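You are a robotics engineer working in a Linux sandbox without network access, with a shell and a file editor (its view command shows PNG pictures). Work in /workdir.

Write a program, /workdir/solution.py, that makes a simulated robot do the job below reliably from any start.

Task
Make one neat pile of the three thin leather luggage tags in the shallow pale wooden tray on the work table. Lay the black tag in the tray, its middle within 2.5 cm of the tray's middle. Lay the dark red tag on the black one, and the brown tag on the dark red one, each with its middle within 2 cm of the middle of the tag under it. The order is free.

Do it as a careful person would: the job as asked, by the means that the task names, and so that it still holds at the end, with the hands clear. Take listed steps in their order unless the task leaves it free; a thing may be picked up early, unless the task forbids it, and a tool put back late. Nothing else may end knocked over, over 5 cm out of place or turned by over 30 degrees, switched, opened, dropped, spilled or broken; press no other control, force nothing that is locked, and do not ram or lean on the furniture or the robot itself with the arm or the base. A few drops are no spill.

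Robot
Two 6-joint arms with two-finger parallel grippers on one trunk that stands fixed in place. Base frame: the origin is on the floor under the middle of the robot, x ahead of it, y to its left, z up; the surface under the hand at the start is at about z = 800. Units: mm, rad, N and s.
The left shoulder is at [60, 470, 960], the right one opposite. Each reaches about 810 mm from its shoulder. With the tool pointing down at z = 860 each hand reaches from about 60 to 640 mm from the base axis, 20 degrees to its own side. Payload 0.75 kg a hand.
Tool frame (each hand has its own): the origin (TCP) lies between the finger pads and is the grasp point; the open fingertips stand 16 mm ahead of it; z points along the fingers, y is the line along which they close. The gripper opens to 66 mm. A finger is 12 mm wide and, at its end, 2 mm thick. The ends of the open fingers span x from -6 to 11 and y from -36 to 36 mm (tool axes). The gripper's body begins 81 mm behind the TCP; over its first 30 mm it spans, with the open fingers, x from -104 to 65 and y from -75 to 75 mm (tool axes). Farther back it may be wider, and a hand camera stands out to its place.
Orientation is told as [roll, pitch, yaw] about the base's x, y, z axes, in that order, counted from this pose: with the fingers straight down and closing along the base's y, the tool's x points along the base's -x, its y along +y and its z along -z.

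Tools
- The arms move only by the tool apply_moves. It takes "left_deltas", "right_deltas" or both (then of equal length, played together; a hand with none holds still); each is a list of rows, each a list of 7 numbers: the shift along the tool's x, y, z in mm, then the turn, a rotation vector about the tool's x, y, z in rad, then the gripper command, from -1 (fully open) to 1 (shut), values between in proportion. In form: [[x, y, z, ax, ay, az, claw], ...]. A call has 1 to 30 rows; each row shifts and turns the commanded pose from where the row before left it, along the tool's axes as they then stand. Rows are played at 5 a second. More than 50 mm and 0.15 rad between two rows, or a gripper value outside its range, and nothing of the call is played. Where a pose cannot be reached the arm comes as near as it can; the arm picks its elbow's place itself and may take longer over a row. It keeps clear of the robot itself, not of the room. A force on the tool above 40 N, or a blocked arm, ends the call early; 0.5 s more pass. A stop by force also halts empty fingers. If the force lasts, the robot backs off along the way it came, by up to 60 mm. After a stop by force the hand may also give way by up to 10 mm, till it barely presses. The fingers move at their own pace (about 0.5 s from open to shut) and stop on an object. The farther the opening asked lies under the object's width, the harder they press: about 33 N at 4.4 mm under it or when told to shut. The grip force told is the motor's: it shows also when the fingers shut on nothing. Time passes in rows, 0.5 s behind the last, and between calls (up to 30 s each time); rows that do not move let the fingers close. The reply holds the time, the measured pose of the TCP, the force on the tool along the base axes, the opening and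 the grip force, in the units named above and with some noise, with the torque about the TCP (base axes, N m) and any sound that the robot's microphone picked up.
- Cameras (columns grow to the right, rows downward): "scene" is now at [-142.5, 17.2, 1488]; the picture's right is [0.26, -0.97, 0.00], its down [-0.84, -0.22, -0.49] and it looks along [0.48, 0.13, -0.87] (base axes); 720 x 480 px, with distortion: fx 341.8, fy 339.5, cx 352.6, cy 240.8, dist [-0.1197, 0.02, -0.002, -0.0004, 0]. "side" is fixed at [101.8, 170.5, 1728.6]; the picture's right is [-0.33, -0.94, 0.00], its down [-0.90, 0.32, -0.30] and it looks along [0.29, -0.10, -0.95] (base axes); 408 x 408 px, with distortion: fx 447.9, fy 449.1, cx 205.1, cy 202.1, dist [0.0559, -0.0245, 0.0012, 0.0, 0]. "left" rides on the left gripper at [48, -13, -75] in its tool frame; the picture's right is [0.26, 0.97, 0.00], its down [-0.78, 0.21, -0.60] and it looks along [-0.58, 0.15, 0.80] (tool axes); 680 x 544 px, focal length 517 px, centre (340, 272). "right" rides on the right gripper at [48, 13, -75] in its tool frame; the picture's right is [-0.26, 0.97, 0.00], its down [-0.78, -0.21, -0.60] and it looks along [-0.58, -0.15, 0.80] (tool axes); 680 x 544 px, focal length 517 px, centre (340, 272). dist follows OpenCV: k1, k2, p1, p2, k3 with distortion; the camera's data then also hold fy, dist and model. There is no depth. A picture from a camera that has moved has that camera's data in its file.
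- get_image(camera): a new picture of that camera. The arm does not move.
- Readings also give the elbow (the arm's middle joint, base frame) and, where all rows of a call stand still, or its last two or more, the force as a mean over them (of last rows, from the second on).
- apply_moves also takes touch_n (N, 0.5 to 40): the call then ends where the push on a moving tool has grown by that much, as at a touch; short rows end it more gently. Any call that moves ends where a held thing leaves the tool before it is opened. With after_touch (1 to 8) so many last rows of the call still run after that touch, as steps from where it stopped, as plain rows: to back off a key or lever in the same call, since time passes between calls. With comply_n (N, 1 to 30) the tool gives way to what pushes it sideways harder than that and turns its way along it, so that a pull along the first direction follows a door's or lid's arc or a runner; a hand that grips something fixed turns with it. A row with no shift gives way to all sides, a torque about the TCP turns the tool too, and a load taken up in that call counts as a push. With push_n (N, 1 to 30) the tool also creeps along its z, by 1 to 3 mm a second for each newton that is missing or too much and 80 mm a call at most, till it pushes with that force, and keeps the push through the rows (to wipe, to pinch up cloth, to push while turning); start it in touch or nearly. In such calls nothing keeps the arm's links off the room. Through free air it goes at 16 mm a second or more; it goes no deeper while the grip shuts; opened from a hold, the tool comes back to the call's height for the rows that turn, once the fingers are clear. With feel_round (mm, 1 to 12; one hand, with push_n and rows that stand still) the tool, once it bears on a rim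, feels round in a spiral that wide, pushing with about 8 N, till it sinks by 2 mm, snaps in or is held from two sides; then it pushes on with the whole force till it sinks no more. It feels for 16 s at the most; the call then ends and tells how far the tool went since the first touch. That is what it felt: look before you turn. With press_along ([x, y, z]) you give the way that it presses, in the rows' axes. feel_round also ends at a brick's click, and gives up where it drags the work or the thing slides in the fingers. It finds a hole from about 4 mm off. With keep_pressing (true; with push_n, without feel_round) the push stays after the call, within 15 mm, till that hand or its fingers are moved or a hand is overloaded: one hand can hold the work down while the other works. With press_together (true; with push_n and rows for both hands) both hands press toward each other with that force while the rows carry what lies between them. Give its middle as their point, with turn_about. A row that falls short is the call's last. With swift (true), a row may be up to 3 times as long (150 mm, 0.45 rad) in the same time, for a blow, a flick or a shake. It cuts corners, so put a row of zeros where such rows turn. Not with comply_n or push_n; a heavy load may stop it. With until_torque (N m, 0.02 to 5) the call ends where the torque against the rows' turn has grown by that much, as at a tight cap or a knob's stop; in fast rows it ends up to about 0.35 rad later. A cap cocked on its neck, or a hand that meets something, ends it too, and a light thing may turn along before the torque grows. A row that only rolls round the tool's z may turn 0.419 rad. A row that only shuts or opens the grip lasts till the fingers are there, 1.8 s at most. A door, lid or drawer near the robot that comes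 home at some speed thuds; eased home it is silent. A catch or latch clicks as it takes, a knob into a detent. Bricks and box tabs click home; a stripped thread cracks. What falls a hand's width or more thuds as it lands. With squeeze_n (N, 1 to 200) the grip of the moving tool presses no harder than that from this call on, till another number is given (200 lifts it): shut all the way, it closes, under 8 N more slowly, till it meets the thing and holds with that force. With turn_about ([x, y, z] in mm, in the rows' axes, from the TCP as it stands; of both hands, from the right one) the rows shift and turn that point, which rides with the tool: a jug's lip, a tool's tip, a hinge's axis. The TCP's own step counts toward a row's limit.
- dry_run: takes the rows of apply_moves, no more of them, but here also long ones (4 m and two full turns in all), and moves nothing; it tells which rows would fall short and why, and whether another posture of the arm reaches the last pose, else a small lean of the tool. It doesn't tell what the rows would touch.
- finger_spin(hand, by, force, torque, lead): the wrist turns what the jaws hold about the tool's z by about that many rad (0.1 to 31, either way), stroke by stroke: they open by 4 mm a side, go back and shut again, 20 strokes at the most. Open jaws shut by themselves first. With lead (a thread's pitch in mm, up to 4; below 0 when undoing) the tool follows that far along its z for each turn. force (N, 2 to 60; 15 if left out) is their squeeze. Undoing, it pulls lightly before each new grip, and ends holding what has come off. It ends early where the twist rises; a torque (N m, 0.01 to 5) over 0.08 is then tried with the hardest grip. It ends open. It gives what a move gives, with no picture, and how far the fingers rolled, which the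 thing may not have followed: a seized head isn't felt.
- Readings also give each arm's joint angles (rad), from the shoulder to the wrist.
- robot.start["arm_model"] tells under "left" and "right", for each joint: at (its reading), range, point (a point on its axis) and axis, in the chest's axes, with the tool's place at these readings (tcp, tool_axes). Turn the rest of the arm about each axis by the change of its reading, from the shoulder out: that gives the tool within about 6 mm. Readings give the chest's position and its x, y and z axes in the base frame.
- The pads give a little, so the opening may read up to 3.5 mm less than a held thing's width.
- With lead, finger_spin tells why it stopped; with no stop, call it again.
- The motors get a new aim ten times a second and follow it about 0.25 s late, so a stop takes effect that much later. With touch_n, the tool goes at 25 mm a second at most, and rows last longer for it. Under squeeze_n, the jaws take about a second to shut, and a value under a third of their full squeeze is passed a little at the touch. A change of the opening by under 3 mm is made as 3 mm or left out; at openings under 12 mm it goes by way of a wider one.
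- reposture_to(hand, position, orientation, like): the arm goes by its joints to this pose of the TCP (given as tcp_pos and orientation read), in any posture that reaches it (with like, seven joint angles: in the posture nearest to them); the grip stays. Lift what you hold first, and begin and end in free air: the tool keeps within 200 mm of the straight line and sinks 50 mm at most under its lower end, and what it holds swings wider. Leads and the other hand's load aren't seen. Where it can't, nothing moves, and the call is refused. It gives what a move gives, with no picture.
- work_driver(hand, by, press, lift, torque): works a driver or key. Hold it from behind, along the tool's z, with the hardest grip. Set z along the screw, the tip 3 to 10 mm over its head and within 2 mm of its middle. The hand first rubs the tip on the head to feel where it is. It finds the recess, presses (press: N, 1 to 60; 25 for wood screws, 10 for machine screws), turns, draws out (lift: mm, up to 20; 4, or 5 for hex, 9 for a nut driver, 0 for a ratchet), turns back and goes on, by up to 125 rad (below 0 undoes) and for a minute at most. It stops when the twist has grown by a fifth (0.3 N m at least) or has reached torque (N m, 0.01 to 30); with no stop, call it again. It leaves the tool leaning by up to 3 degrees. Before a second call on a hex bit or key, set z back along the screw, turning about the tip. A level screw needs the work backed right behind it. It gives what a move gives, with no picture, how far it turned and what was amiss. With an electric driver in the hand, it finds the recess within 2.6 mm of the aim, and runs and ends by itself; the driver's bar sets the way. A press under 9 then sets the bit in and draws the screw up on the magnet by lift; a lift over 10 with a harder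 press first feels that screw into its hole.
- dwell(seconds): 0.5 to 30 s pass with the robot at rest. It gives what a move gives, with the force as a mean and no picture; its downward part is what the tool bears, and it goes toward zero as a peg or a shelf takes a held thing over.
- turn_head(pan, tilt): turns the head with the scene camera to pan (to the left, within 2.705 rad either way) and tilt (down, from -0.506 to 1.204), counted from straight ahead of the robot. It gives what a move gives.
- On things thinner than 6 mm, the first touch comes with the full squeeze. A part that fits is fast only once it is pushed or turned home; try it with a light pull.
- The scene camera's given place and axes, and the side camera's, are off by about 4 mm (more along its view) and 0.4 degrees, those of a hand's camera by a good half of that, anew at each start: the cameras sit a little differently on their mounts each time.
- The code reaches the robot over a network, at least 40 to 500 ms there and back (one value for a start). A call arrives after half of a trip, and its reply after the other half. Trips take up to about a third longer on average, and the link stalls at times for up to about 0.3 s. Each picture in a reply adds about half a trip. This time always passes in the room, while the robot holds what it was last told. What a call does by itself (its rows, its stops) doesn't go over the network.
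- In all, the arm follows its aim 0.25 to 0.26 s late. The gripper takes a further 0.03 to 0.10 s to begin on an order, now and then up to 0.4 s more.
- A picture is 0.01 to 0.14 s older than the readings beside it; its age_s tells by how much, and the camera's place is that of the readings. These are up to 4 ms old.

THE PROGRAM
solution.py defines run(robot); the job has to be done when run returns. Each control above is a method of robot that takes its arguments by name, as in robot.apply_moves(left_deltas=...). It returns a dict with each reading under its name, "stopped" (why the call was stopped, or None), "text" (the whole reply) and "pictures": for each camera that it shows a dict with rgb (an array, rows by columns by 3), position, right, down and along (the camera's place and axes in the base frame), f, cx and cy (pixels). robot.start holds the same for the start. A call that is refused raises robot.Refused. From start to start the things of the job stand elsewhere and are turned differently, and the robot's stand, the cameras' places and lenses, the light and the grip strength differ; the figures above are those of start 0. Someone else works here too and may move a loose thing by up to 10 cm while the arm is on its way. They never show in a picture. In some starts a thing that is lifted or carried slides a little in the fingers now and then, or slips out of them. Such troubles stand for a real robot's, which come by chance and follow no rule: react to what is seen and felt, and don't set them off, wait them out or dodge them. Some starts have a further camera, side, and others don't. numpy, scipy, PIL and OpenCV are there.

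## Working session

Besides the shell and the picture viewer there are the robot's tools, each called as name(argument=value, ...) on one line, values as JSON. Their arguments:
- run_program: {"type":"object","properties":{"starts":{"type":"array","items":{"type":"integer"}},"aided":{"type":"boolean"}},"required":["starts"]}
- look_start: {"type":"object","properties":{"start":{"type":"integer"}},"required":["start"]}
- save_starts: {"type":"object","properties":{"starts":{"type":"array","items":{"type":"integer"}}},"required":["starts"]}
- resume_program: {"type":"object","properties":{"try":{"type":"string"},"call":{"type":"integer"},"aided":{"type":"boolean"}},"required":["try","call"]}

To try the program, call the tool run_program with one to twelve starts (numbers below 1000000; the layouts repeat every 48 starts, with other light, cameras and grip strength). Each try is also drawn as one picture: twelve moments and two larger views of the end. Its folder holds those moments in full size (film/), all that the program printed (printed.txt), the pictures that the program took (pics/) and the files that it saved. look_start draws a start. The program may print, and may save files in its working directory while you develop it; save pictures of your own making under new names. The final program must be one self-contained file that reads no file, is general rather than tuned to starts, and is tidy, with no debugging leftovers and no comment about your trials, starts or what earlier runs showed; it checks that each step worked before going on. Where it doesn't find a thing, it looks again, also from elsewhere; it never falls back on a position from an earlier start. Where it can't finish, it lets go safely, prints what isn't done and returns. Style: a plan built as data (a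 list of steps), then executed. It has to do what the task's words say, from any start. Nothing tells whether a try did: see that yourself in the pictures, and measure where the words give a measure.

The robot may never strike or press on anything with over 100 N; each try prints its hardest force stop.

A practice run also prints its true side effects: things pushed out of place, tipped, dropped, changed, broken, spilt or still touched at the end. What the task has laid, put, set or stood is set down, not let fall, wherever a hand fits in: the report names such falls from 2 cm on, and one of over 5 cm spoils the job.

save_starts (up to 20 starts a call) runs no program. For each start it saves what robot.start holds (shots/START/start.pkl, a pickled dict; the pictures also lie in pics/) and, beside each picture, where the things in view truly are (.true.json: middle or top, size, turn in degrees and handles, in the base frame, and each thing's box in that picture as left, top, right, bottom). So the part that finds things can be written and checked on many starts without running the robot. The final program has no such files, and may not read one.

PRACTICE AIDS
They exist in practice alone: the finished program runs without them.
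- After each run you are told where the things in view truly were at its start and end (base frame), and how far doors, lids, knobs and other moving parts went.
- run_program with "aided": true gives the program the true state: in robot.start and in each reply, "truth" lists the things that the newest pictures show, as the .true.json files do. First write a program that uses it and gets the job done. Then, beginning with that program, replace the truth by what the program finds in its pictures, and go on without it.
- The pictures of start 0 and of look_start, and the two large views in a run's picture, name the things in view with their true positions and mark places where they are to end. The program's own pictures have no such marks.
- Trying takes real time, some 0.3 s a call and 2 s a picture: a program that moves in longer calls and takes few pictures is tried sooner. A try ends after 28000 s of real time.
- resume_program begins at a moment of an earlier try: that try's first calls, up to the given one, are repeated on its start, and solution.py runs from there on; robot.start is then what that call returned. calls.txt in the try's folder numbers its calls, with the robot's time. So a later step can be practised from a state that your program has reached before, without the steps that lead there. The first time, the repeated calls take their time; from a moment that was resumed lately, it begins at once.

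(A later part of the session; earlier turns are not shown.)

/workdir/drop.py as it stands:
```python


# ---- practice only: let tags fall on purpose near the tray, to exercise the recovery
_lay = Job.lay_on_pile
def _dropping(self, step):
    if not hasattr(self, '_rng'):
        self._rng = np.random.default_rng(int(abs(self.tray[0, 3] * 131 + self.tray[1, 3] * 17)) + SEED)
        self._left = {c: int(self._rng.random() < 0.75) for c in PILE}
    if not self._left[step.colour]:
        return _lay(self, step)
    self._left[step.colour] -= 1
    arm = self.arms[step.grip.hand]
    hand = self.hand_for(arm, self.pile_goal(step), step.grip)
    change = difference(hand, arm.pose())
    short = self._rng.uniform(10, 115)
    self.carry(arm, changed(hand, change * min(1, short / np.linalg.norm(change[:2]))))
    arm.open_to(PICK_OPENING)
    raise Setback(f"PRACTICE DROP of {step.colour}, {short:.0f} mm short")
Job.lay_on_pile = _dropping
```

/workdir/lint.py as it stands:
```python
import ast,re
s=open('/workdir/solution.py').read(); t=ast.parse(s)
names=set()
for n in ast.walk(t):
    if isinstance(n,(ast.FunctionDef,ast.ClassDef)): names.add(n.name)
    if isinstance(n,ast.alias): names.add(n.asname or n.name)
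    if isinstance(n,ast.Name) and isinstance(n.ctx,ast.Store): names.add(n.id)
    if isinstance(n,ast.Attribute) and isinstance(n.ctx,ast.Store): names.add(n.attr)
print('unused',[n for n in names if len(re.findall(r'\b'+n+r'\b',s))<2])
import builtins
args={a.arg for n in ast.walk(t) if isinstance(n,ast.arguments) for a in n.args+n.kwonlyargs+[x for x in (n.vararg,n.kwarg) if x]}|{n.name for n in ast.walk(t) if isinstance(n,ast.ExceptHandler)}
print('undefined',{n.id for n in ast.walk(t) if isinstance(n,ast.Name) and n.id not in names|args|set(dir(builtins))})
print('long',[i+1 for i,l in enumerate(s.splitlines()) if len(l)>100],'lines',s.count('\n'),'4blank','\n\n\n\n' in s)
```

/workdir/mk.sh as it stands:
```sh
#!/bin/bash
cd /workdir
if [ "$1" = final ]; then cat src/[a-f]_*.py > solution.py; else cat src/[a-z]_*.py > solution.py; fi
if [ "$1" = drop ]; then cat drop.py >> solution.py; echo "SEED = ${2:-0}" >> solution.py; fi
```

run_program(starts=[578,587,589,601,613,626,635,495,499])

```text
start 578: the program ran to its end; ended at 185 s after 130 calls; force stops 0; side effects: none; picture: runs/029_start578/film.png
truly, at the start (base frame, mm): leather luggage tag middle [364.0, 85.0, 802.0], turned 180.0 degrees; leather tag tray middle [608.0, 20.0, 806.0], turned 90.0 degrees; leather luggage tag middle [484.0, -14.0, 802.0], turned 180.0 degrees; leather luggage tag middle [510.0, 212.0, 802.0], turned 180.0 degrees; work table right drawer middle [522.0, -125.0, 694.0], slid to 0.0 (shut 0.0, open 323.0)
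truly, at the end (base frame, mm): leather luggage tag middle [609.0, 18.0, 807.0], turned -129.0 degrees; leather tag tray middle [608.0, 20.0, 806.0], turned 90.0 degrees; leather luggage tag middle [607.0, 13.0, 811.0], turned -130.0 degrees; leather luggage tag middle [609.0, 12.0, 816.0], turned -130.0 degrees; work table middle drawer middle [522.0, 450.0, 694.0], slid to 0.0 (shut 0.0, open 323.0); rechargeable battery middle [700.0, 443.0, 817.0], turned -88.0 degrees; rechargeable battery middle [700.0, 350.0, 817.0], turned -96.0 degrees; wool ball middle [728.0, -350.0, 839.0], turned -150.0 degrees; rechargeable battery middle [700.0, 270.0, 817.0], turned -92.0 degrees; thimble middle [710.0, 515.0, 815.0], turned -90.0 degrees; spare battery dish middle [730.0, 443.0, 808.0], turned -90.0 degrees; battery tray middle [730.0, 310.0, 808.0], turned -90.0 degrees; work table right drawer middle [522.0, -125.0, 694.0], slid to 0.0 (shut 0.0, open 323.0); flower brooch middle [710.0, 575.0, 809.0], turned -90.0 degrees
truly, parts that move: work table right drawer slides from 0 (shut) to 323 (open) mm: 0 at the start, 0 to 0 on the way, 0 at the end; work table middle drawer slides from 0 (shut) to 323 (open) mm: 0 at the start, 0 to 0 on the way, 0 at the end; battery tester test button slides from 0 (shut) to 3 (open) mm: -0 at the start, -0 to -0 on the way, -0 at the end; battery tester bay contact spring slides from 0 (shut) to 3 (open) mm: -0 at the start, -0 to -0 on the way, -0 at the end; eyelet press lever turns from 0 (shut) to 55 (open) degrees: -0 at the start, -0 to -0 on the way, -0 at the end; camping lantern switch slides from 0 (shut) to 24 (open) mm: 0 at the start, 0 to 0 on the way, 0 at the end
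Setback: the hand camera does not see the dark red tag where it was.
The three tags are piled in the tray.

start 587: the program ran to its end; ended at 187 s after 158 calls; force stops 0; side effects: none; picture: runs/029_start587/film.png
truly, at the start (base frame, mm): leather luggage tag middle [417.0, 67.0, 802.0], turned 180.0 degrees; leather tag tray middle [604.0, -11.0, 806.0], turned -96.0 degrees; leather luggage tag middle [395.0, -82.0, 802.0], turned 180.0 degrees; leather luggage tag middle [500.0, 210.0, 802.0], turned 180.0 degrees; work table right drawer middle [522.0, -125.0, 694.0], slid to 0.0 (shut 0.0, open 323.0)
truly, at the end (base frame, mm): leather luggage tag middle [595.0, -8.0, 807.0], turned 133.0 degrees; leather tag tray middle [602.0, -10.0, 806.0], turned -96.0 degrees; leather luggage tag middle [595.0, -6.0, 811.0], turned 132.0 degrees; leather luggage tag middle [598.0, -9.0, 816.0], turned 132.0 degrees; work table middle drawer middle [522.0, 450.0, 694.0], slid to 0.0 (shut 0.0, open 323.0); rechargeable battery middle [700.0, 443.0, 817.0], turned -88.0 degrees; rechargeable battery middle [700.0, 350.0, 817.0], turned -96.0 degrees; wool ball middle [710.0, -350.0, 839.0], turned -150.0 degrees; rechargeable battery middle [700.0, 270.0, 817.0], turned -92.0 degrees; thimble middle [710.0, 515.0, 815.0], turned -90.0 degrees; spare battery dish middle [730.0, 443.0, 808.0], turned -90.0 degrees; battery tray middle [730.0, 310.0, 808.0], turned -90.0 degrees; work table right drawer middle [522.0, -125.0, 694.0], slid to 0.0 (shut 0.0, open 323.0); flower brooch middle [710.0, 575.0, 809.0], turned -90.0 degrees
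truly, parts that move: work table right drawer slides from 0 (shut) to 323 (open) mm: 0 at the start, 0 to 0 on the way, 0 at the end; work table middle drawer slides from 0 (shut) to 323 (open) mm: 0 at the start, 0 to 0 on the way, 0 at the end; battery tester test button slides from 0 (shut) to 3 (open) mm: -0 at the start, -0 to -0 on the way, -0 at the end; battery tester bay contact spring slides from 0 (shut) to 3 (open) mm: -0 at the start, -0 to -0 on the way, -0 at the end; eyelet press lever turns from 0 (shut) to 55 (open) degrees: -0 at the start, -0 to -0 on the way, -0 at the end
Setback: the dark red tag has been moved.
The three tags are piled in the tray.

start 589: the program ran to its end; ended at 201 s after 158 calls; force stops 0; side effects: none; picture: runs/029_start589/film.png
truly, at the start (base frame, mm): leather luggage tag middle [427.0, 84.0, 802.0], turned 180.0 degrees; leather tag tray middle [615.0, -28.0, 806.0], turned 6.0 degrees; leather luggage tag middle [467.0, -150.0, 802.0], turned 180.0 degrees; leather luggage tag middle [569.0, 179.0, 802.0], turned 180.0 degrees; work table right drawer middle [522.0, -75.0, 694.0], slid to 0.0 (shut 0.0, open 323.0)
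truly, at the end (base frame, mm): leather luggage tag middle [619.0, -31.0, 807.0], turned 126.0 degrees; leather tag tray middle [615.0, -28.0, 806.0], turned 6.0 degrees; leather luggage tag middle [623.0, -33.0, 811.0], turned 126.0 degrees; leather luggage tag middle [623.0, -34.0, 816.0], turned 126.0 degrees; work table middle drawer middle [522.0, 500.0, 694.0], slid to 0.0 (shut 0.0, open 323.0); rechargeable battery middle [700.0, 400.0, 817.0], turned -96.0 degrees; rechargeable battery middle [700.0, 320.0, 817.0], turned -92.0 degrees; rechargeable battery middle [700.0, 493.0, 817.0], turned -88.0 degrees; wool ball middle [719.0, -300.0, 839.0], turned -150.0 degrees; battery tray middle [730.0, 360.0, 808.0], turned -90.0 degrees; thimble middle [710.0, 565.0, 815.0], turned -90.0 degrees; spare battery dish middle [730.0, 493.0, 808.0], turned -90.0 degrees
truly, parts that move: work table right drawer slides from 0 (shut) to 323 (open) mm: 0 at the start, 0 to 0 on the way, 0 at the end; work table middle drawer slides from 0 (shut) to 323 (open) mm: 0 at the start, 0 to 0 on the way, 0 at the end; battery tester test button slides from 0 (shut) to 3 (open) mm: -0 at the start, -0 to -0 on the way, -0 at the end; battery tester bay contact spring slides from 0 (shut) to 3 (open) mm: -0 at the start, -0 to -0 on the way, -0 at the end; eyelet press lever turns from 0 (shut) to 55 (open) degrees: -0 at the start, -0 to -0 on the way, -0 at the end; wool winder crank turns from 0 (shut) to 360 (open) degrees: 0 at the start, 0 to 0 on the way, 0 at the end; camping lantern switch slides from 0 (shut) to 24 (open) mm: 0 at the start, 0 to 0 on the way, 0 at the end; battery charger front bay contact spring slides from 0 (shut) to 3 (open) mm: -0 at the start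, -0 to -0 on the way, -0 at the end
The three tags are piled in the tray.

start 601: the program ran to its end; ended at 186 s after 164 calls; force stops 0; side effects: none; picture: runs/029_start601/film.png
truly, at the start (base frame, mm): leather luggage tag middle [343.0, 37.0, 802.0], turned 180.0 degrees; leather tag tray middle [589.0, 25.0, 806.0], turned 73.0 degrees; leather luggage tag middle [332.0, -209.0, 802.0], turned 180.0 degrees; leather luggage tag middle [327.0, 242.0, 802.0], turned -180.0 degrees; wool ball middle [593.0, -300.0, 839.0], turned -150.0 degrees; work table right drawer middle [522.0, -75.0, 694.0], slid to 0.0 (shut 0.0, open 323.0); battery tester test button middle [745.0, 138.0, 830.0], slid to -0.0 (shut 0.0, open 3.0)
truly, at the end (base frame, mm): leather luggage tag middle [588.0, 22.0, 807.0], turned -126.0 degrees; leather tag tray middle [588.0, 24.0, 806.0], turned 73.0 degrees; leather luggage tag middle [589.0, 22.0, 811.0], turned -126.0 degrees; leather luggage tag middle [587.0, 20.0, 816.0], turned -127.0 degrees; wool ball middle [593.0, -300.0, 839.0], turned -150.0 degrees; work table middle drawer middle [522.0, 500.0, 694.0], slid to 0.0 (shut 0.0, open 323.0); rechargeable battery middle [700.0, 400.0, 817.0], turned -96.0 degrees; rechargeable battery middle [700.0, 320.0, 817.0], turned -92.0 degrees; rechargeable battery middle [700.0, 493.0, 817.0], turned -88.0 degrees; battery tray middle [730.0, 360.0, 808.0], turned -90.0 degrees; thimble middle [710.0, 565.0, 815.0], turned -90.0 degrees; spare battery dish middle [730.0, 493.0, 808.0], turned -90.0 degrees
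truly, parts that move: work table right drawer slides from 0 (shut) to 323 (open) mm: 0 at the start, 0 to 0 on the way, 0 at the end; battery tester test button slides from 0 (shut) to 3 (open) mm: -0 at the start, -0 to -0 on the way, -0 at the end; work table middle drawer slides from 0 (shut) to 323 (open) mm: 0 at the start, 0 to 0 on the way, 0 at the end; eyelet press lever turns from 0 (shut) to 55 (open) degrees: -0 at the start, -0 to -0 on the way, -0 at the end
The three tags are piled in the tray.

start 613: the program ran to its end; ended at 251 s after 194 calls; force stops 0; side effects: none; picture: runs/029_start613/film.png
truly, at the start (base frame, mm): leather luggage tag middle [447.0, 106.0, 802.0], turned 180.0 degrees; leather tag tray middle [576.0, -22.0, 806.0], turned -108.0 degrees; leather luggage tag middle [376.0, -115.0, 802.0], turned 180.0 degrees; leather luggage tag middle [364.0, 225.0, 802.0], turned 180.0 degrees; rechargeable battery middle [700.0, 270.0, 817.0], turned -92.0 degrees; rechargeable battery middle [700.0, 350.0, 817.0], turned -96.0 degrees; battery tray middle [730.0, 310.0, 808.0], turned -90.0 degrees; battery tester test button middle [745.0, 88.0, 830.0], slid to -0.0 (shut 0.0, open 3.0); work table right drawer middle [522.0, -125.0, 694.0], slid to 0.0 (shut 0.0, open 323.0)
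truly, at the end (base frame, mm): leather luggage tag middle [580.0, -25.0, 807.0], turned 133.0 degrees; leather tag tray middle [576.0, -23.0, 806.0], turned -108.0 degrees; leather luggage tag middle [579.0, -23.0, 811.0], turned 132.0 degrees; leather luggage tag middle [580.0, -20.0, 816.0], turned 131.0 degrees; work table middle drawer middle [522.0, 450.0, 694.0], slid to 0.0 (shut 0.0, open 323.0); wool ball middle [680.0, -304.0, 839.0], turned -150.0 degrees; rechargeable battery middle [700.0, 443.0, 817.0], turned -88.0 degrees; rechargeable battery middle [700.0, 350.0, 817.0], turned -96.0 degrees; rechargeable battery middle [700.0, 270.0, 817.0], turned -92.0 degrees; thimble middle [710.0, 515.0, 815.0], turned -90.0 degrees; spare battery dish middle [730.0, 443.0, 808.0], turned -90.0 degrees; battery tray middle [730.0, 310.0, 808.0], turned -90.0 degrees; flower brooch middle [710.0, 575.0, 809.0], turned -90.0 degrees; work table right drawer middle [522.0, -125.0, 694.0], slid to 0.0 (shut 0.0, open 323.0)
truly, parts that move: battery tester test button slides from 0 (shut) to 3 (open) mm: -0 at the start, -0 to -0 on the way, -0 at the end; work table right drawer slides from 0 (shut) to 323 (open) mm: 0 at the start, 0 to 0 on the way, 0 at the end; work table middle drawer slides from 0 (shut) to 323 (open) mm: 0 at the start, 0 to 0 on the way, 0 at the end; battery tester bay contact spring slides from 0 (shut) to 3 (open) mm: -0 at the start, -0 to -0 on the way, -0 at the end; eyelet press lever turns from 0 (shut) to 55 (open) degrees: -0 at the start, -0 to -0 on the way, -0 at the end
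The three tags are piled in the tray.

start 626: the program ran to its end; ended at 139 s after 115 calls; force stops 0; side effects: none; picture: runs/029_start626/film.png
truly, at the start (base frame, mm): leather luggage tag middle [364.0, 85.0, 802.0], turned -180.0 degrees; leather tag tray middle [608.0, 20.0, 806.0], turned 90.0 degrees; leather luggage tag middle [484.0, -14.0, 802.0], turned -180.0 degrees; leather luggage tag middle [510.0, 212.0, 802.0], turned -180.0 degrees; work table right drawer middle [522.0, -125.0, 694.0], slid to 0.0 (shut 0.0, open 323.0); rechargeable battery middle [700.0, 270.0, 817.0], turned -92.0 degrees; rechargeable battery middle [700.0, 350.0, 817.0], turned -96.0 degrees; work table middle drawer middle [522.0, 450.0, 694.0], slid to 0.0 (shut 0.0, open 323.0); battery tray middle [730.0, 310.0, 808.0], turned -90.0 degrees; battery tester test button middle [745.0, 89.0, 830.0], slid to -0.0 (shut 0.0, open 3.0); battery tester middle [760.0, 120.0, 822.0], turned -84.0 degrees
truly, at the end (base frame, mm): leather luggage tag middle [609.0, 16.0, 807.0], turned -129.0 degrees; leather tag tray middle [608.0, 20.0, 806.0], turned 90.0 degrees; leather luggage tag middle [609.0, 17.0, 811.0], turned -128.0 degrees; leather luggage tag middle [607.0, 17.0, 816.0], turned -128.0 degrees; work table middle drawer middle [522.0, 450.0, 694.0], slid to 0.0 (shut 0.0, open 323.0); rechargeable battery middle [700.0, 443.0, 817.0], turned -88.0 degrees; rechargeable battery middle [700.0, 350.0, 817.0], turned -96.0 degrees; wool ball middle [728.0, -350.0, 839.0], turned -150.0 degrees; rechargeable battery middle [700.0, 270.0, 817.0], turned -92.0 degrees; thimble middle [710.0, 515.0, 815.0], turned -90.0 degrees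; spare battery dish middle [730.0, 443.0, 808.0], turned -90.0 degrees; battery tray middle [730.0, 310.0, 808.0], turned -90.0 degrees; work table right drawer middle [522.0, -125.0, 694.0], slid to 0.0 (shut 0.0, open 323.0); flower brooch middle [710.0, 575.0, 809.0], turned -90.0 degrees
truly, parts that move: work table right drawer slides from 0 (shut) to 323 (open) mm: 0 at the start, 0 to 0 on the way, 0 at the end; work table middle drawer slides from 0 (shut) to 323 (open) mm: 0 at the start, 0 to 0 on the way, 0 at the end; battery tester test button slides from 0 (shut) to 3 (open) mm: -0 at the start, -0 to -0 on the way, -0 at the end; battery tester bay contact spring slides from 0 (shut) to 3 (open) mm: -0 at the start, -0 to -0 on the way, -0 at the end; eyelet press lever turns from 0 (shut) to 55 (open) degrees: -0 at the start, -0 to -0 on the way, -0 at the end; camping lantern switch slides from 0 (shut) to 24 (open) mm: 0 at the start, 0 to 0 on the way, 0 at the end
The three tags are piled in the tray.

start 635: the program ran to its end; ended at 196 s after 162 calls; force stops 0; side effects: none; picture: runs/029_start635/film.png
truly, at the start (base frame, mm): leather luggage tag middle [417.0, 67.0, 802.0], turned 180.0 degrees; leather tag tray middle [604.0, -11.0, 806.0], turned -96.0 degrees; leather luggage tag middle [395.0, -82.0, 802.0], turned 180.0 degrees; leather luggage tag middle [500.0, 210.0, 802.0], turned 180.0 degrees; rechargeable battery middle [700.0, 270.0, 817.0], turned -92.0 degrees; work table right drawer middle [522.0, -125.0, 694.0], slid to 0.0 (shut 0.0, open 323.0); rechargeable battery middle [700.0, 350.0, 817.0], turned -96.0 degrees
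truly, at the end (base frame, mm): leather luggage tag middle [606.0, -9.0, 807.0], turned 131.0 degrees; leather tag tray middle [604.0, -11.0, 806.0], turned -96.0 degrees; leather luggage tag middle [603.0, -9.0, 811.0], turned 132.0 degrees; leather luggage tag middle [604.0, -10.0, 816.0], turned 131.0 degrees; work table middle drawer middle [522.0, 450.0, 694.0], slid to 0.0 (shut 0.0, open 323.0); wool ball middle [710.0, -350.0, 839.0], turned -150.0 degrees; rechargeable battery middle [700.0, 350.0, 817.0], turned -96.0 degrees; rechargeable battery middle [700.0, 443.0, 817.0], turned -88.0 degrees; rechargeable battery middle [700.0, 270.0, 817.0], turned -92.0 degrees; thimble middle [710.0, 515.0, 815.0], turned -90.0 degrees; spare battery dish middle [730.0, 443.0, 808.0], turned -90.0 degrees; battery tray middle [730.0, 310.0, 808.0], turned -90.0 degrees; work table right drawer middle [522.0, -125.0, 694.0], slid to 0.0 (shut 0.0, open 323.0)
truly, parts that move: work table right drawer slides from 0 (shut) to 323 (open) mm: 0 at the start, 0 to 0 on the way, 0 at the end; work table middle drawer slides from 0 (shut) to 323 (open) mm: 0 at the start, 0 to 0 on the way, 0 at the end; battery tester test button slides from 0 (shut) to 3 (open) mm: -0 at the start, -0 to -0 on the way, -0 at the end; battery tester bay contact spring slides from 0 (shut) to 3 (open) mm: -0 at the start, -0 to -0 on the way, -0 at the end; eyelet press lever turns from 0 (shut) to 55 (open) degrees: -0 at the start, -0 to -0 on the way, -0 at the end
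The three tags are piled in the tray.

start 495: the program ran to its end; ended at 262 s after 220 calls; force stops 0; side effects: none; picture: runs/029_start495/film.png
truly, at the start (base frame, mm): leather luggage tag middle [301.0, 77.0, 802.0], turned 180.0 degrees; leather tag tray middle [616.0, -63.0, 806.0], turned -164.0 degrees; leather luggage tag middle [312.0, -37.0, 802.0], turned 180.0 degrees; leather luggage tag middle [497.0, 186.0, 802.0], turned 180.0 degrees; rechargeable battery middle [650.0, 320.0, 817.0], turned -92.0 degrees; battery tester test button middle [695.0, 138.0, 830.0], slid to -0.0 (shut 0.0, open 3.0); work table right drawer middle [472.0, -75.0, 694.0], slid to 0.0 (shut 0.0, open 323.0); battery tester middle [710.0, 170.0, 822.0], turned -84.0 degrees; rechargeable battery middle [650.0, 400.0, 817.0], turned -96.0 degrees; battery tester bay contact spring middle [735.0, 197.0, 838.0], slid to -0.0 (shut 0.0, open 3.0); battery tray middle [680.0, 360.0, 808.0], turned -90.0 degrees; wool ball middle [630.0, -366.0, 839.0], turned -150.0 degrees; work table middle drawer middle [472.0, 500.0, 694.0], slid to 0.0 (shut 0.0, open 323.0); rechargeable battery middle [650.0, 493.0, 817.0], turned -88.0 degrees
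truly, at the end (base frame, mm): leather luggage tag middle [609.0, -66.0, 807.0], turned 136.0 degrees; leather tag tray middle [616.0, -63.0, 806.0], turned -164.0 degrees; leather luggage tag middle [608.0, -66.0, 811.0], turned 137.0 degrees; leather luggage tag middle [612.0, -65.0, 816.0], turned 138.0 degrees; wool ball middle [630.0, -366.0, 839.0], turned -150.0 degrees; work table middle drawer middle [472.0, 500.0, 694.0], slid to 0.0 (shut 0.0, open 323.0); rechargeable battery middle [650.0, 400.0, 817.0], turned -96.0 degrees; rechargeable battery middle [650.0, 320.0, 817.0], turned -92.0 degrees; rechargeable battery middle [650.0, 493.0, 817.0], turned -88.0 degrees; battery tray middle [680.0, 360.0, 808.0], turned -90.0 degrees; spare battery dish middle [680.0, 493.0, 808.0], turned -90.0 degrees; thimble middle [660.0, 565.0, 815.0], turned -90.0 degrees; rechargeable battery middle [710.0, 493.0, 817.0], turned -84.0 degrees; flower brooch middle [660.0, 625.0, 809.0], turned -90.0 degrees; jewellery tray middle [660.0, 630.0, 806.0], turned -90.0 degrees
truly, parts that move: battery tester test button slides from 0 (shut) to 3 (open) mm: -0 at the start, -0 to -0 on the way, -0 at the end; work table right drawer slides from 0 (shut) to 323 (open) mm: 0 at the start, 0 to 0 on the way, 0 at the end; battery tester bay contact spring slides from 0 (shut) to 3 (open) mm: -0 at the start, -0 to -0 on the way, -0 at the end; work table middle drawer slides from 0 (shut) to 323 (open) mm: 0 at the start, 0 to 0 on the way, 0 at the end; eyelet press lever turns from 0 (shut) to 55 (open) degrees: -0 at the start, -0 to -0 on the way, -0 at the end; wool winder spindle turns from 0 (shut) to 360 (open) degrees: 0 at the start, 0 to 0 on the way, 0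 at the end
Setback: stopped in row 6 (right hand): the held thing left the tool; the commanded pose is now the measured one.
Setback: the hand camera does not see the black tag where it was.
Setback: stopped in row 6 (left hand): the held thing left the tool; the commanded pose is now the measured one.
The three tags are piled in the tray.

start 499: the program ran to its end; ended at 223 s after 206 calls; force stops 0; side effects: none; picture: runs/029_start499/film.png
truly, at the start (base frame, mm): leather luggage tag middle [239.0, 2.0, 802.0], turned 180.0 degrees; leather tag tray middle [474.0, -94.0, 806.0], turned -5.0 degrees; leather luggage tag middle [387.0, -250.0, 802.0], turned 180.0 degrees; leather luggage tag middle [295.0, 177.0, 802.0], turned 180.0 degrees; wool ball middle [518.0, -400.0, 839.0], turned -150.0 degrees; work table right drawer middle [422.0, -175.0, 694.0], slid to 0.0 (shut 0.0, open 323.0); rechargeable battery middle [600.0, 220.0, 817.0], turned -92.0 degrees; battery tester test button middle [645.0, 38.0, 830.0], slid to -0.0 (shut 0.0, open 3.0); battery tester middle [660.0, 70.0, 822.0], turned -84.0 degrees; wool winder crank middle [745.0, -524.0, 874.0], turned to 0.0 degrees (shut 0.0, open 360.0); battery tester bay contact spring middle [685.0, 97.0, 838.0], slid to -0.0 (shut 0.0, open 3.0)
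truly, at the end (base frame, mm): leather luggage tag middle [475.0, -99.0, 807.0], turned 134.0 degrees; leather tag tray middle [474.0, -94.0, 806.0], turned -5.0 degrees; leather luggage tag middle [475.0, -98.0, 811.0], turned 134.0 degrees; leather luggage tag middle [476.0, -99.0, 816.0], turned 134.0 degrees; wool ball middle [518.0, -400.0, 839.0], turned -150.0 degrees; work table middle drawer middle [422.0, 400.0, 694.0], slid to 0.0 (shut 0.0, open 323.0); rechargeable battery middle [600.0, 393.0, 817.0], turned -88.0 degrees; thimble middle [610.0, 465.0, 815.0], turned -90.0 degrees; rechargeable battery middle [600.0, 300.0, 817.0], turned -96.0 degrees; spare battery dish middle [630.0, 393.0, 808.0], turned -90.0 degrees; flower brooch middle [610.0, 525.0, 809.0], turned -90.0 degrees; jewellery tray middle [610.0, 530.0, 806.0], turned -90.0 degrees; rechargeable battery middle [600.0, 220.0, 817.0], turned -92.0 degrees; rechargeable battery middle [660.0, 393.0, 817.0], turned -84.0 degrees; battery tray middle [630.0, 260.0, 808.0], turned -90.0 degrees; baby's bangle middle [610.0, 585.0, 808.0], turned -90.0 degrees
truly, parts that move: work table right drawer slides from 0 (shut) to 323 (open) mm: 0 at the start, 0 to 0 on the way, 0 at the end; battery tester test button slides from 0 (shut) to 3 (open) mm: -0 at the start, -0 to -0 on the way, -0 at the end; wool winder crank turns from 0 (shut) to 360 (open) degrees: 0 at the start, 0 to 0 on the way, 0 at the end; battery tester bay contact spring slides from 0 (shut) to 3 (open) mm: -0 at the start, -0 to -0 on the way, -0 at the end; work table middle drawer slides from 0 (shut) to 323 (open) mm: 0 at the start, 0 to 0 on the way, 0 at the end
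Setback: the black tag does not lie as it should.
The three tags are piled in the tray.
```

```bash
cd /workdir && for r in runs/029_*; do echo $r $(grep MOSTLAG $r/log.txt | tail -1) $(grep -c TEXT $r/log.txt) clamps $(grep CLAMP $r/log.txt | awk '{print $1 $3}' | tr '\n' ' '); done; for s in 587 578 495 499; do echo == $s; grep "survey\|SETBACK\|STEP lay\|STEP pick" runs/029_start$s/log.txt | cut -c1-210 | head -14; done
```

```text
runs/029_start495 [215] MOSTLAG 32.8 0 clamps
runs/029_start499 [180] MOSTLAG 28.6 0 clamps
runs/029_start578 [124] MOSTLAG 32.3 0 clamps
runs/029_start587 [37] MOSTLAG 30.7 0 clamps
runs/029_start589 [42] MOSTLAG 33.5 0 clamps
runs/029_start601 [119] MOSTLAG 31.2 0 clamps
runs/029_start613 [188] MOSTLAG 31.9 0 clamps
runs/029_start626 [109] MOSTLAG 31.4 0 clamps
runs/029_start635 [156] MOSTLAG 31.8 0 clamps
== 587
[4]  survey tray [591.7  -7.6 800. ] ypr[83.5  0.   0. ] bla[411.   71.8 800. ] ypr[-90.  -0.   0.] | dar[390. -77. 800.] ypr[-90.  -0.   0.] | bro[491.  214.5 800. ] ypr[-91.5  -0.    0. ] 0
[4] STEP pick black right end3 lean42 short9 
[22] STEP lay on pile black right end3 lean42 short9 [591.7  -7.6 804. ] ypr[-136.5    0.     0. ]
[41]  survey tray [591.4  -6.8 800. ] ypr[85.5  0.   0. ] bla[587.5  -3.5 804. ] ypr[-136.5    0.     0. ] | dar[358.4 -38.  800. ] ypr[-88.5  -0.    0. ] | bro[491.8 214.  800. ] ypr[-93.  -0.   0.] 1
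[41] SETBACK the dark red tag has been moved
[42]  survey tray [591.4  -6.8 800. ] ypr[85.5  0.   0. ] bla[587.5  -3.5 804. ] ypr[-136.5    0.     0. ] | dar[358.4 -38.  800. ] ypr[-88.5  -0.    0. ] | bro[491.6 214.  800. ] ypr[-91.5  -0.    0. ] 1
[42] STEP pick dark red right end3 lean42 short9 
[59] STEP lay on pile dark red right end3 lean42 short9 [587.5  -3.5 804. ] ypr[-136.5    0.     0. ]
[81]  survey tray [591.4  -6.8 800. ] ypr[85.5  0.   0. ] bla?[587.5  -3.5 804. ] ypr[-136.5    0.     0. ] | dar[590.3  -2.8 809. ] ypr[-138.    0.    0.] | bro[491.6 214.2 800. ] ypr[-91.5  -0.    0. ] 2
[81] STEP pick brown left end0 lean20 short9 
[99] STEP lay aside brown left end0 lean20 short9 [370. 112. 800.] ypr[-91.5   0.    0. ]
[118]  survey tray [591.5  -6.3 800. ] ypr[85.5  0.   0. ] bla?[587.5  -3.5 804. ] ypr[-136.5    0.     0. ] | dar[590.3  -2.8 809. ] ypr[-138.    0.    0.] | bro[368.1 109.5 800. ] ypr[-91.5  -0.    0. ] 2
[118] STEP pick brown right end3 lean42 short9 
[135] STEP lay on pile brown right end3 lean42 short9 [587.5  -3.5 804. ] ypr[-136.5    0.     0. ]
== 578
[4]  survey tray [601.5  23.  800. ] ypr[90.  0.  0.] bla[360.   88.5 800. ] ypr[-90.  -0.   0.] | dar[479.5 -10.5 800. ] ypr[-90.  -0.   0.] | bro[505.3 215.5 800. ] ypr[-93.  -0.   0.] 0
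[4] STEP pick black left end0 lean42 short9 
[23] STEP lay on pile black left end0 lean42 short9 [601.5  23.  804. ] ypr[-40.   0.   0.]
[44]  survey tray [601.5  23.  800. ] ypr[90.  0.  0.] bla[602.   19.6 804. ] ypr[-39.   0.   0.] | dar[479.5 -10.5 800. ] ypr[-90.  -0.   0.] | bro[505.6 215.5 800. ] ypr[-91.5  -0.    0. ] 1
[44] STEP pick dark red left end0 lean42 short9 
[52] SETBACK the hand camera does not see the dark red tag where it was
[55]  survey tray [602.5  23.  800. ] ypr[90.  0.  0.] bla[602.   19.5 804. ] ypr[-39.   0.   0.] | dar[477.9  57.5 800. ] ypr[-88.5  -0.    0. ] | bro[505.6 215.5 800. ] ypr[-91.5  -0.    0. ] 1
[55] STEP pick dark red left end0 lean42 short9 
[72] STEP lay on pile dark red left end0 lean42 short9 [602.   19.5 804. ] ypr[-39.   0.   0.]
[92]  survey tray [601.5  23.  800. ] ypr[90.  0.  0.] bla?[601.   19.5 804. ] ypr[-39.   0.   0.] | dar[601.9  17.6 809. ] ypr[-37.5   0.    0. ] | bro[505.6 215.5 800. ] ypr[-91.5  -0.    0. ] 2
[92] STEP pick brown left end0 lean42 short9 
[108] STEP lay on pile brown left end0 lean42 short9 [602.   19.5 804. ] ypr[-39.   0.   0.]
[129]  survey tray [601.5  23.  800. ] ypr[90.  0.  0.] bla?[601.   19.5 804. ] ypr[-39.   0.   0.] | dar?[601.9  17.6 809. ] ypr[-37.5   0.    0. ] | bro[603.2  16.3 814. ] ypr[-40.5   0.    0. ] 3
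[130]  survey tray [601.5  23.  800. ] ypr[90.  0.  0.] bla?[601.   19.5 804. ] ypr[-39.   0.   0.] | dar?[601.9  17.6 809. ] ypr[-37.5   0.    0. ] | bro[603.2  16.3 814. ] ypr[-40.5   0.    0. ] 3
== 495
[4]  survey tray [602.8 -70.9 800. ] ypr[15.5  0.   0. ] bla[295.1  70.  800. ] ypr[-91.5  -0.    0. ] | dar[305.4 -43.7 800. ] ypr[-88.5  -0.    0. ] | bro[490.1 176.  800. ] ypr[-91.5  -0.    0. ] 0
[4] STEP pick black right end3 lean32 short9 
[25] STEP lay on pile black right end3 lean32 short9 [602.8 -70.9 804. ] ypr[-144.5    0.     0. ]
[26] SETBACK stopped in row 6 (right hand): the held thing left the tool; the commanded pose is now the measured one
[32]  survey tray [602.8 -70.9 800. ] ypr[15.5  0.   0. ] dar[305.4 -43.7 800. ] ypr[-88.5  -0.    0. ] | bro[490.1 176.  800. ] ypr[-91.5  -0.    0. ] | bla[371.3  38.3 800. ] ypr[-97.5  -0.    0. ] 0
[32] STEP pick black right end3 lean37 short9 
[40] SETBACK the hand camera does not see the black tag where it was
[43]  survey tray [602.8 -70.9 800. ] ypr[15.5  0.   0. ] dar[305.4 -44.  800. ] ypr[-88.5  -0.    0. ] | bro[490.1 176.  800. ] ypr[-91.5  -0.    0. ] | bla[362.7 131.6 800. ] ypr[-97.5  -0.    0. ] 0
[43] STEP pick black right end3 lean42 short9 
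[60] STEP lay on pile black right end3 lean42 short9 [602.8 -70.9 804. ] ypr[-134.5    0.     0. ]
[84]  survey tray [602.8 -70.9 800. ] ypr[15.5  0.   0. ] bla[598.2 -75.2 804. ] ypr[-135.    0.    0.] | dar[305.  -43.8 800. ] ypr[-90.  -0.   0.] | bro[490.1 176.  800. ] ypr[-91.5  -0.    0. ] 1
[84] STEP pick dark red right end3 lean37 short9 
[100] STEP lay on pile dark red right end3 lean37 short9 [602.8 -70.9 804. ] ypr[-134.5    0.     0. ]
[119]  survey tray [602.8 -70.9 800. ] ypr[15.5  0.   0. ] bla?[598.2 -75.2 804. ] ypr[-135.    0.    0.] | dar[597.1 -74.5 809. ] ypr[-135.    0.    0.] | bro[490.1 176.  800. ] ypr[-91.5  -0.    0. ] 2
== 499
[4]  survey tray [461.1 -93.2 800. ] ypr[174.5   0.    0. ] bla[231.6   1.  800. ] ypr[-91.5  -0.    0. ] | dar[ 377.4 -247.5  800. ] ypr[-88.5  -0.    0. ] | bro[287. 174. 800.] ypr[-90.  -0.   0.] 0
[4] STEP pick black right end3 lean20 short9 
[24] STEP lay on pile black right end3 lean20 short9 [461.1 -93.2 804. ] ypr[174.5   0.    0. ]
[49]  survey tray [461.1 -93.2 800. ] ypr[174.5   0.    0. ] dar[ 377. -247.  800.] ypr[-90.  -0.   0.] | bro[287. 174. 800.] ypr[-90.  -0.   0.] | bla[455.3 -83.9 804. ] ypr[177.  -0.   0.] 0
[49] SETBACK the black tag does not lie as it should
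[50]  survey tray [461.1 -93.2 800. ] ypr[174.5   0.    0. ] dar[ 377.4 -247.5  800. ] ypr[-88.5  -0.    0. ] | bro[286.6 174.  800. ] ypr[-91.5  -0.    0. ] | bla[455.2 -83.8 804. ] ypr[177.  -0.   0.] 0
[50] STEP pick black right end3 lean20 short9 
[67] STEP lay on pile black right end3 lean20 short9 [461.1 -93.2 804. ] ypr[-135.5    0.     0. ]
[87]  survey tray [461.1 -93.2 800. ] ypr[174.5   0.    0. ] bla[463.6 -97.8 804. ] ypr[-136.5    0.     0. ] | dar[ 377.4 -247.   800. ] ypr[-88.5  -0.    0. ] | bro[287. 174. 800.] ypr[-90.  -0.   0.] 1
[87] STEP pick dark red right end3 lean20 short9 
[105] STEP lay on pile dark red right end3 lean20 short9 [461.1 -93.2 804. ] ypr[-135.5    0.     0. ]
[127]  survey tray [461.1 -93.2 800. ] ypr[174.5   0.    0. ] bla?[463.6 -97.8 804. ] ypr[-136.5    0.     0. ] | dar[462.4 -97.6 809. ] ypr[-136.5    0.     0. ] | bro[287. 174. 800.] ypr[-90.  -0.   0.] 2
[127] STEP pick brown left end0 lean20 short9 
[146] STEP lay aside brown left end0 lean20 short9 [298. 112. 800.] ypr[-91.5   0.    0. ]
```

```bash
cd /workdir && ./mk.sh final && python lint.py && cp solution.py final_v3.py && md5sum solution.py && grep -n "open(\|truth\|_pr(\|print(" solution.py; grep -n "#" solution.py | grep -v -- "----"
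```

```text
unused ['run']
undefined set()
long [] lines 1368 4blank False
9bd3a3d116354b8e4d218279b15d24a9  solution.py
1357:                print("The three tags are piled in the tray.")
1363:            print(f"Setback: {setback}.")
1368:    print(f"Not done: {trouble}. On the pile: {', '.join(job.pile) or 'no tag'}.")
36:# A hand's frame has the tool's axes; its origin lies between the fingertips' camera-side
37:# corners, which are the lowest points of a hand that leans.
50:# Pictures are balanced to give the table this colour. A tint is red minus green, blue minus
51:# green and green; those of each kind of surface are listed from strong to weak light.
60:# A grip holds a tag by its long edges: the hand faces along the tag (end 0) or against it
61:# (end pi), leans forward to reach farther, and takes hold that far short of the middle.
62:# To slide a tag the fingertips press on its top, and the hand may face any way.
1123:                # A tag that shows nowhere may have been carried off under another one.
1293:            # The next tag will drift in the same way while it is lowered, so it is aimed alike.
```

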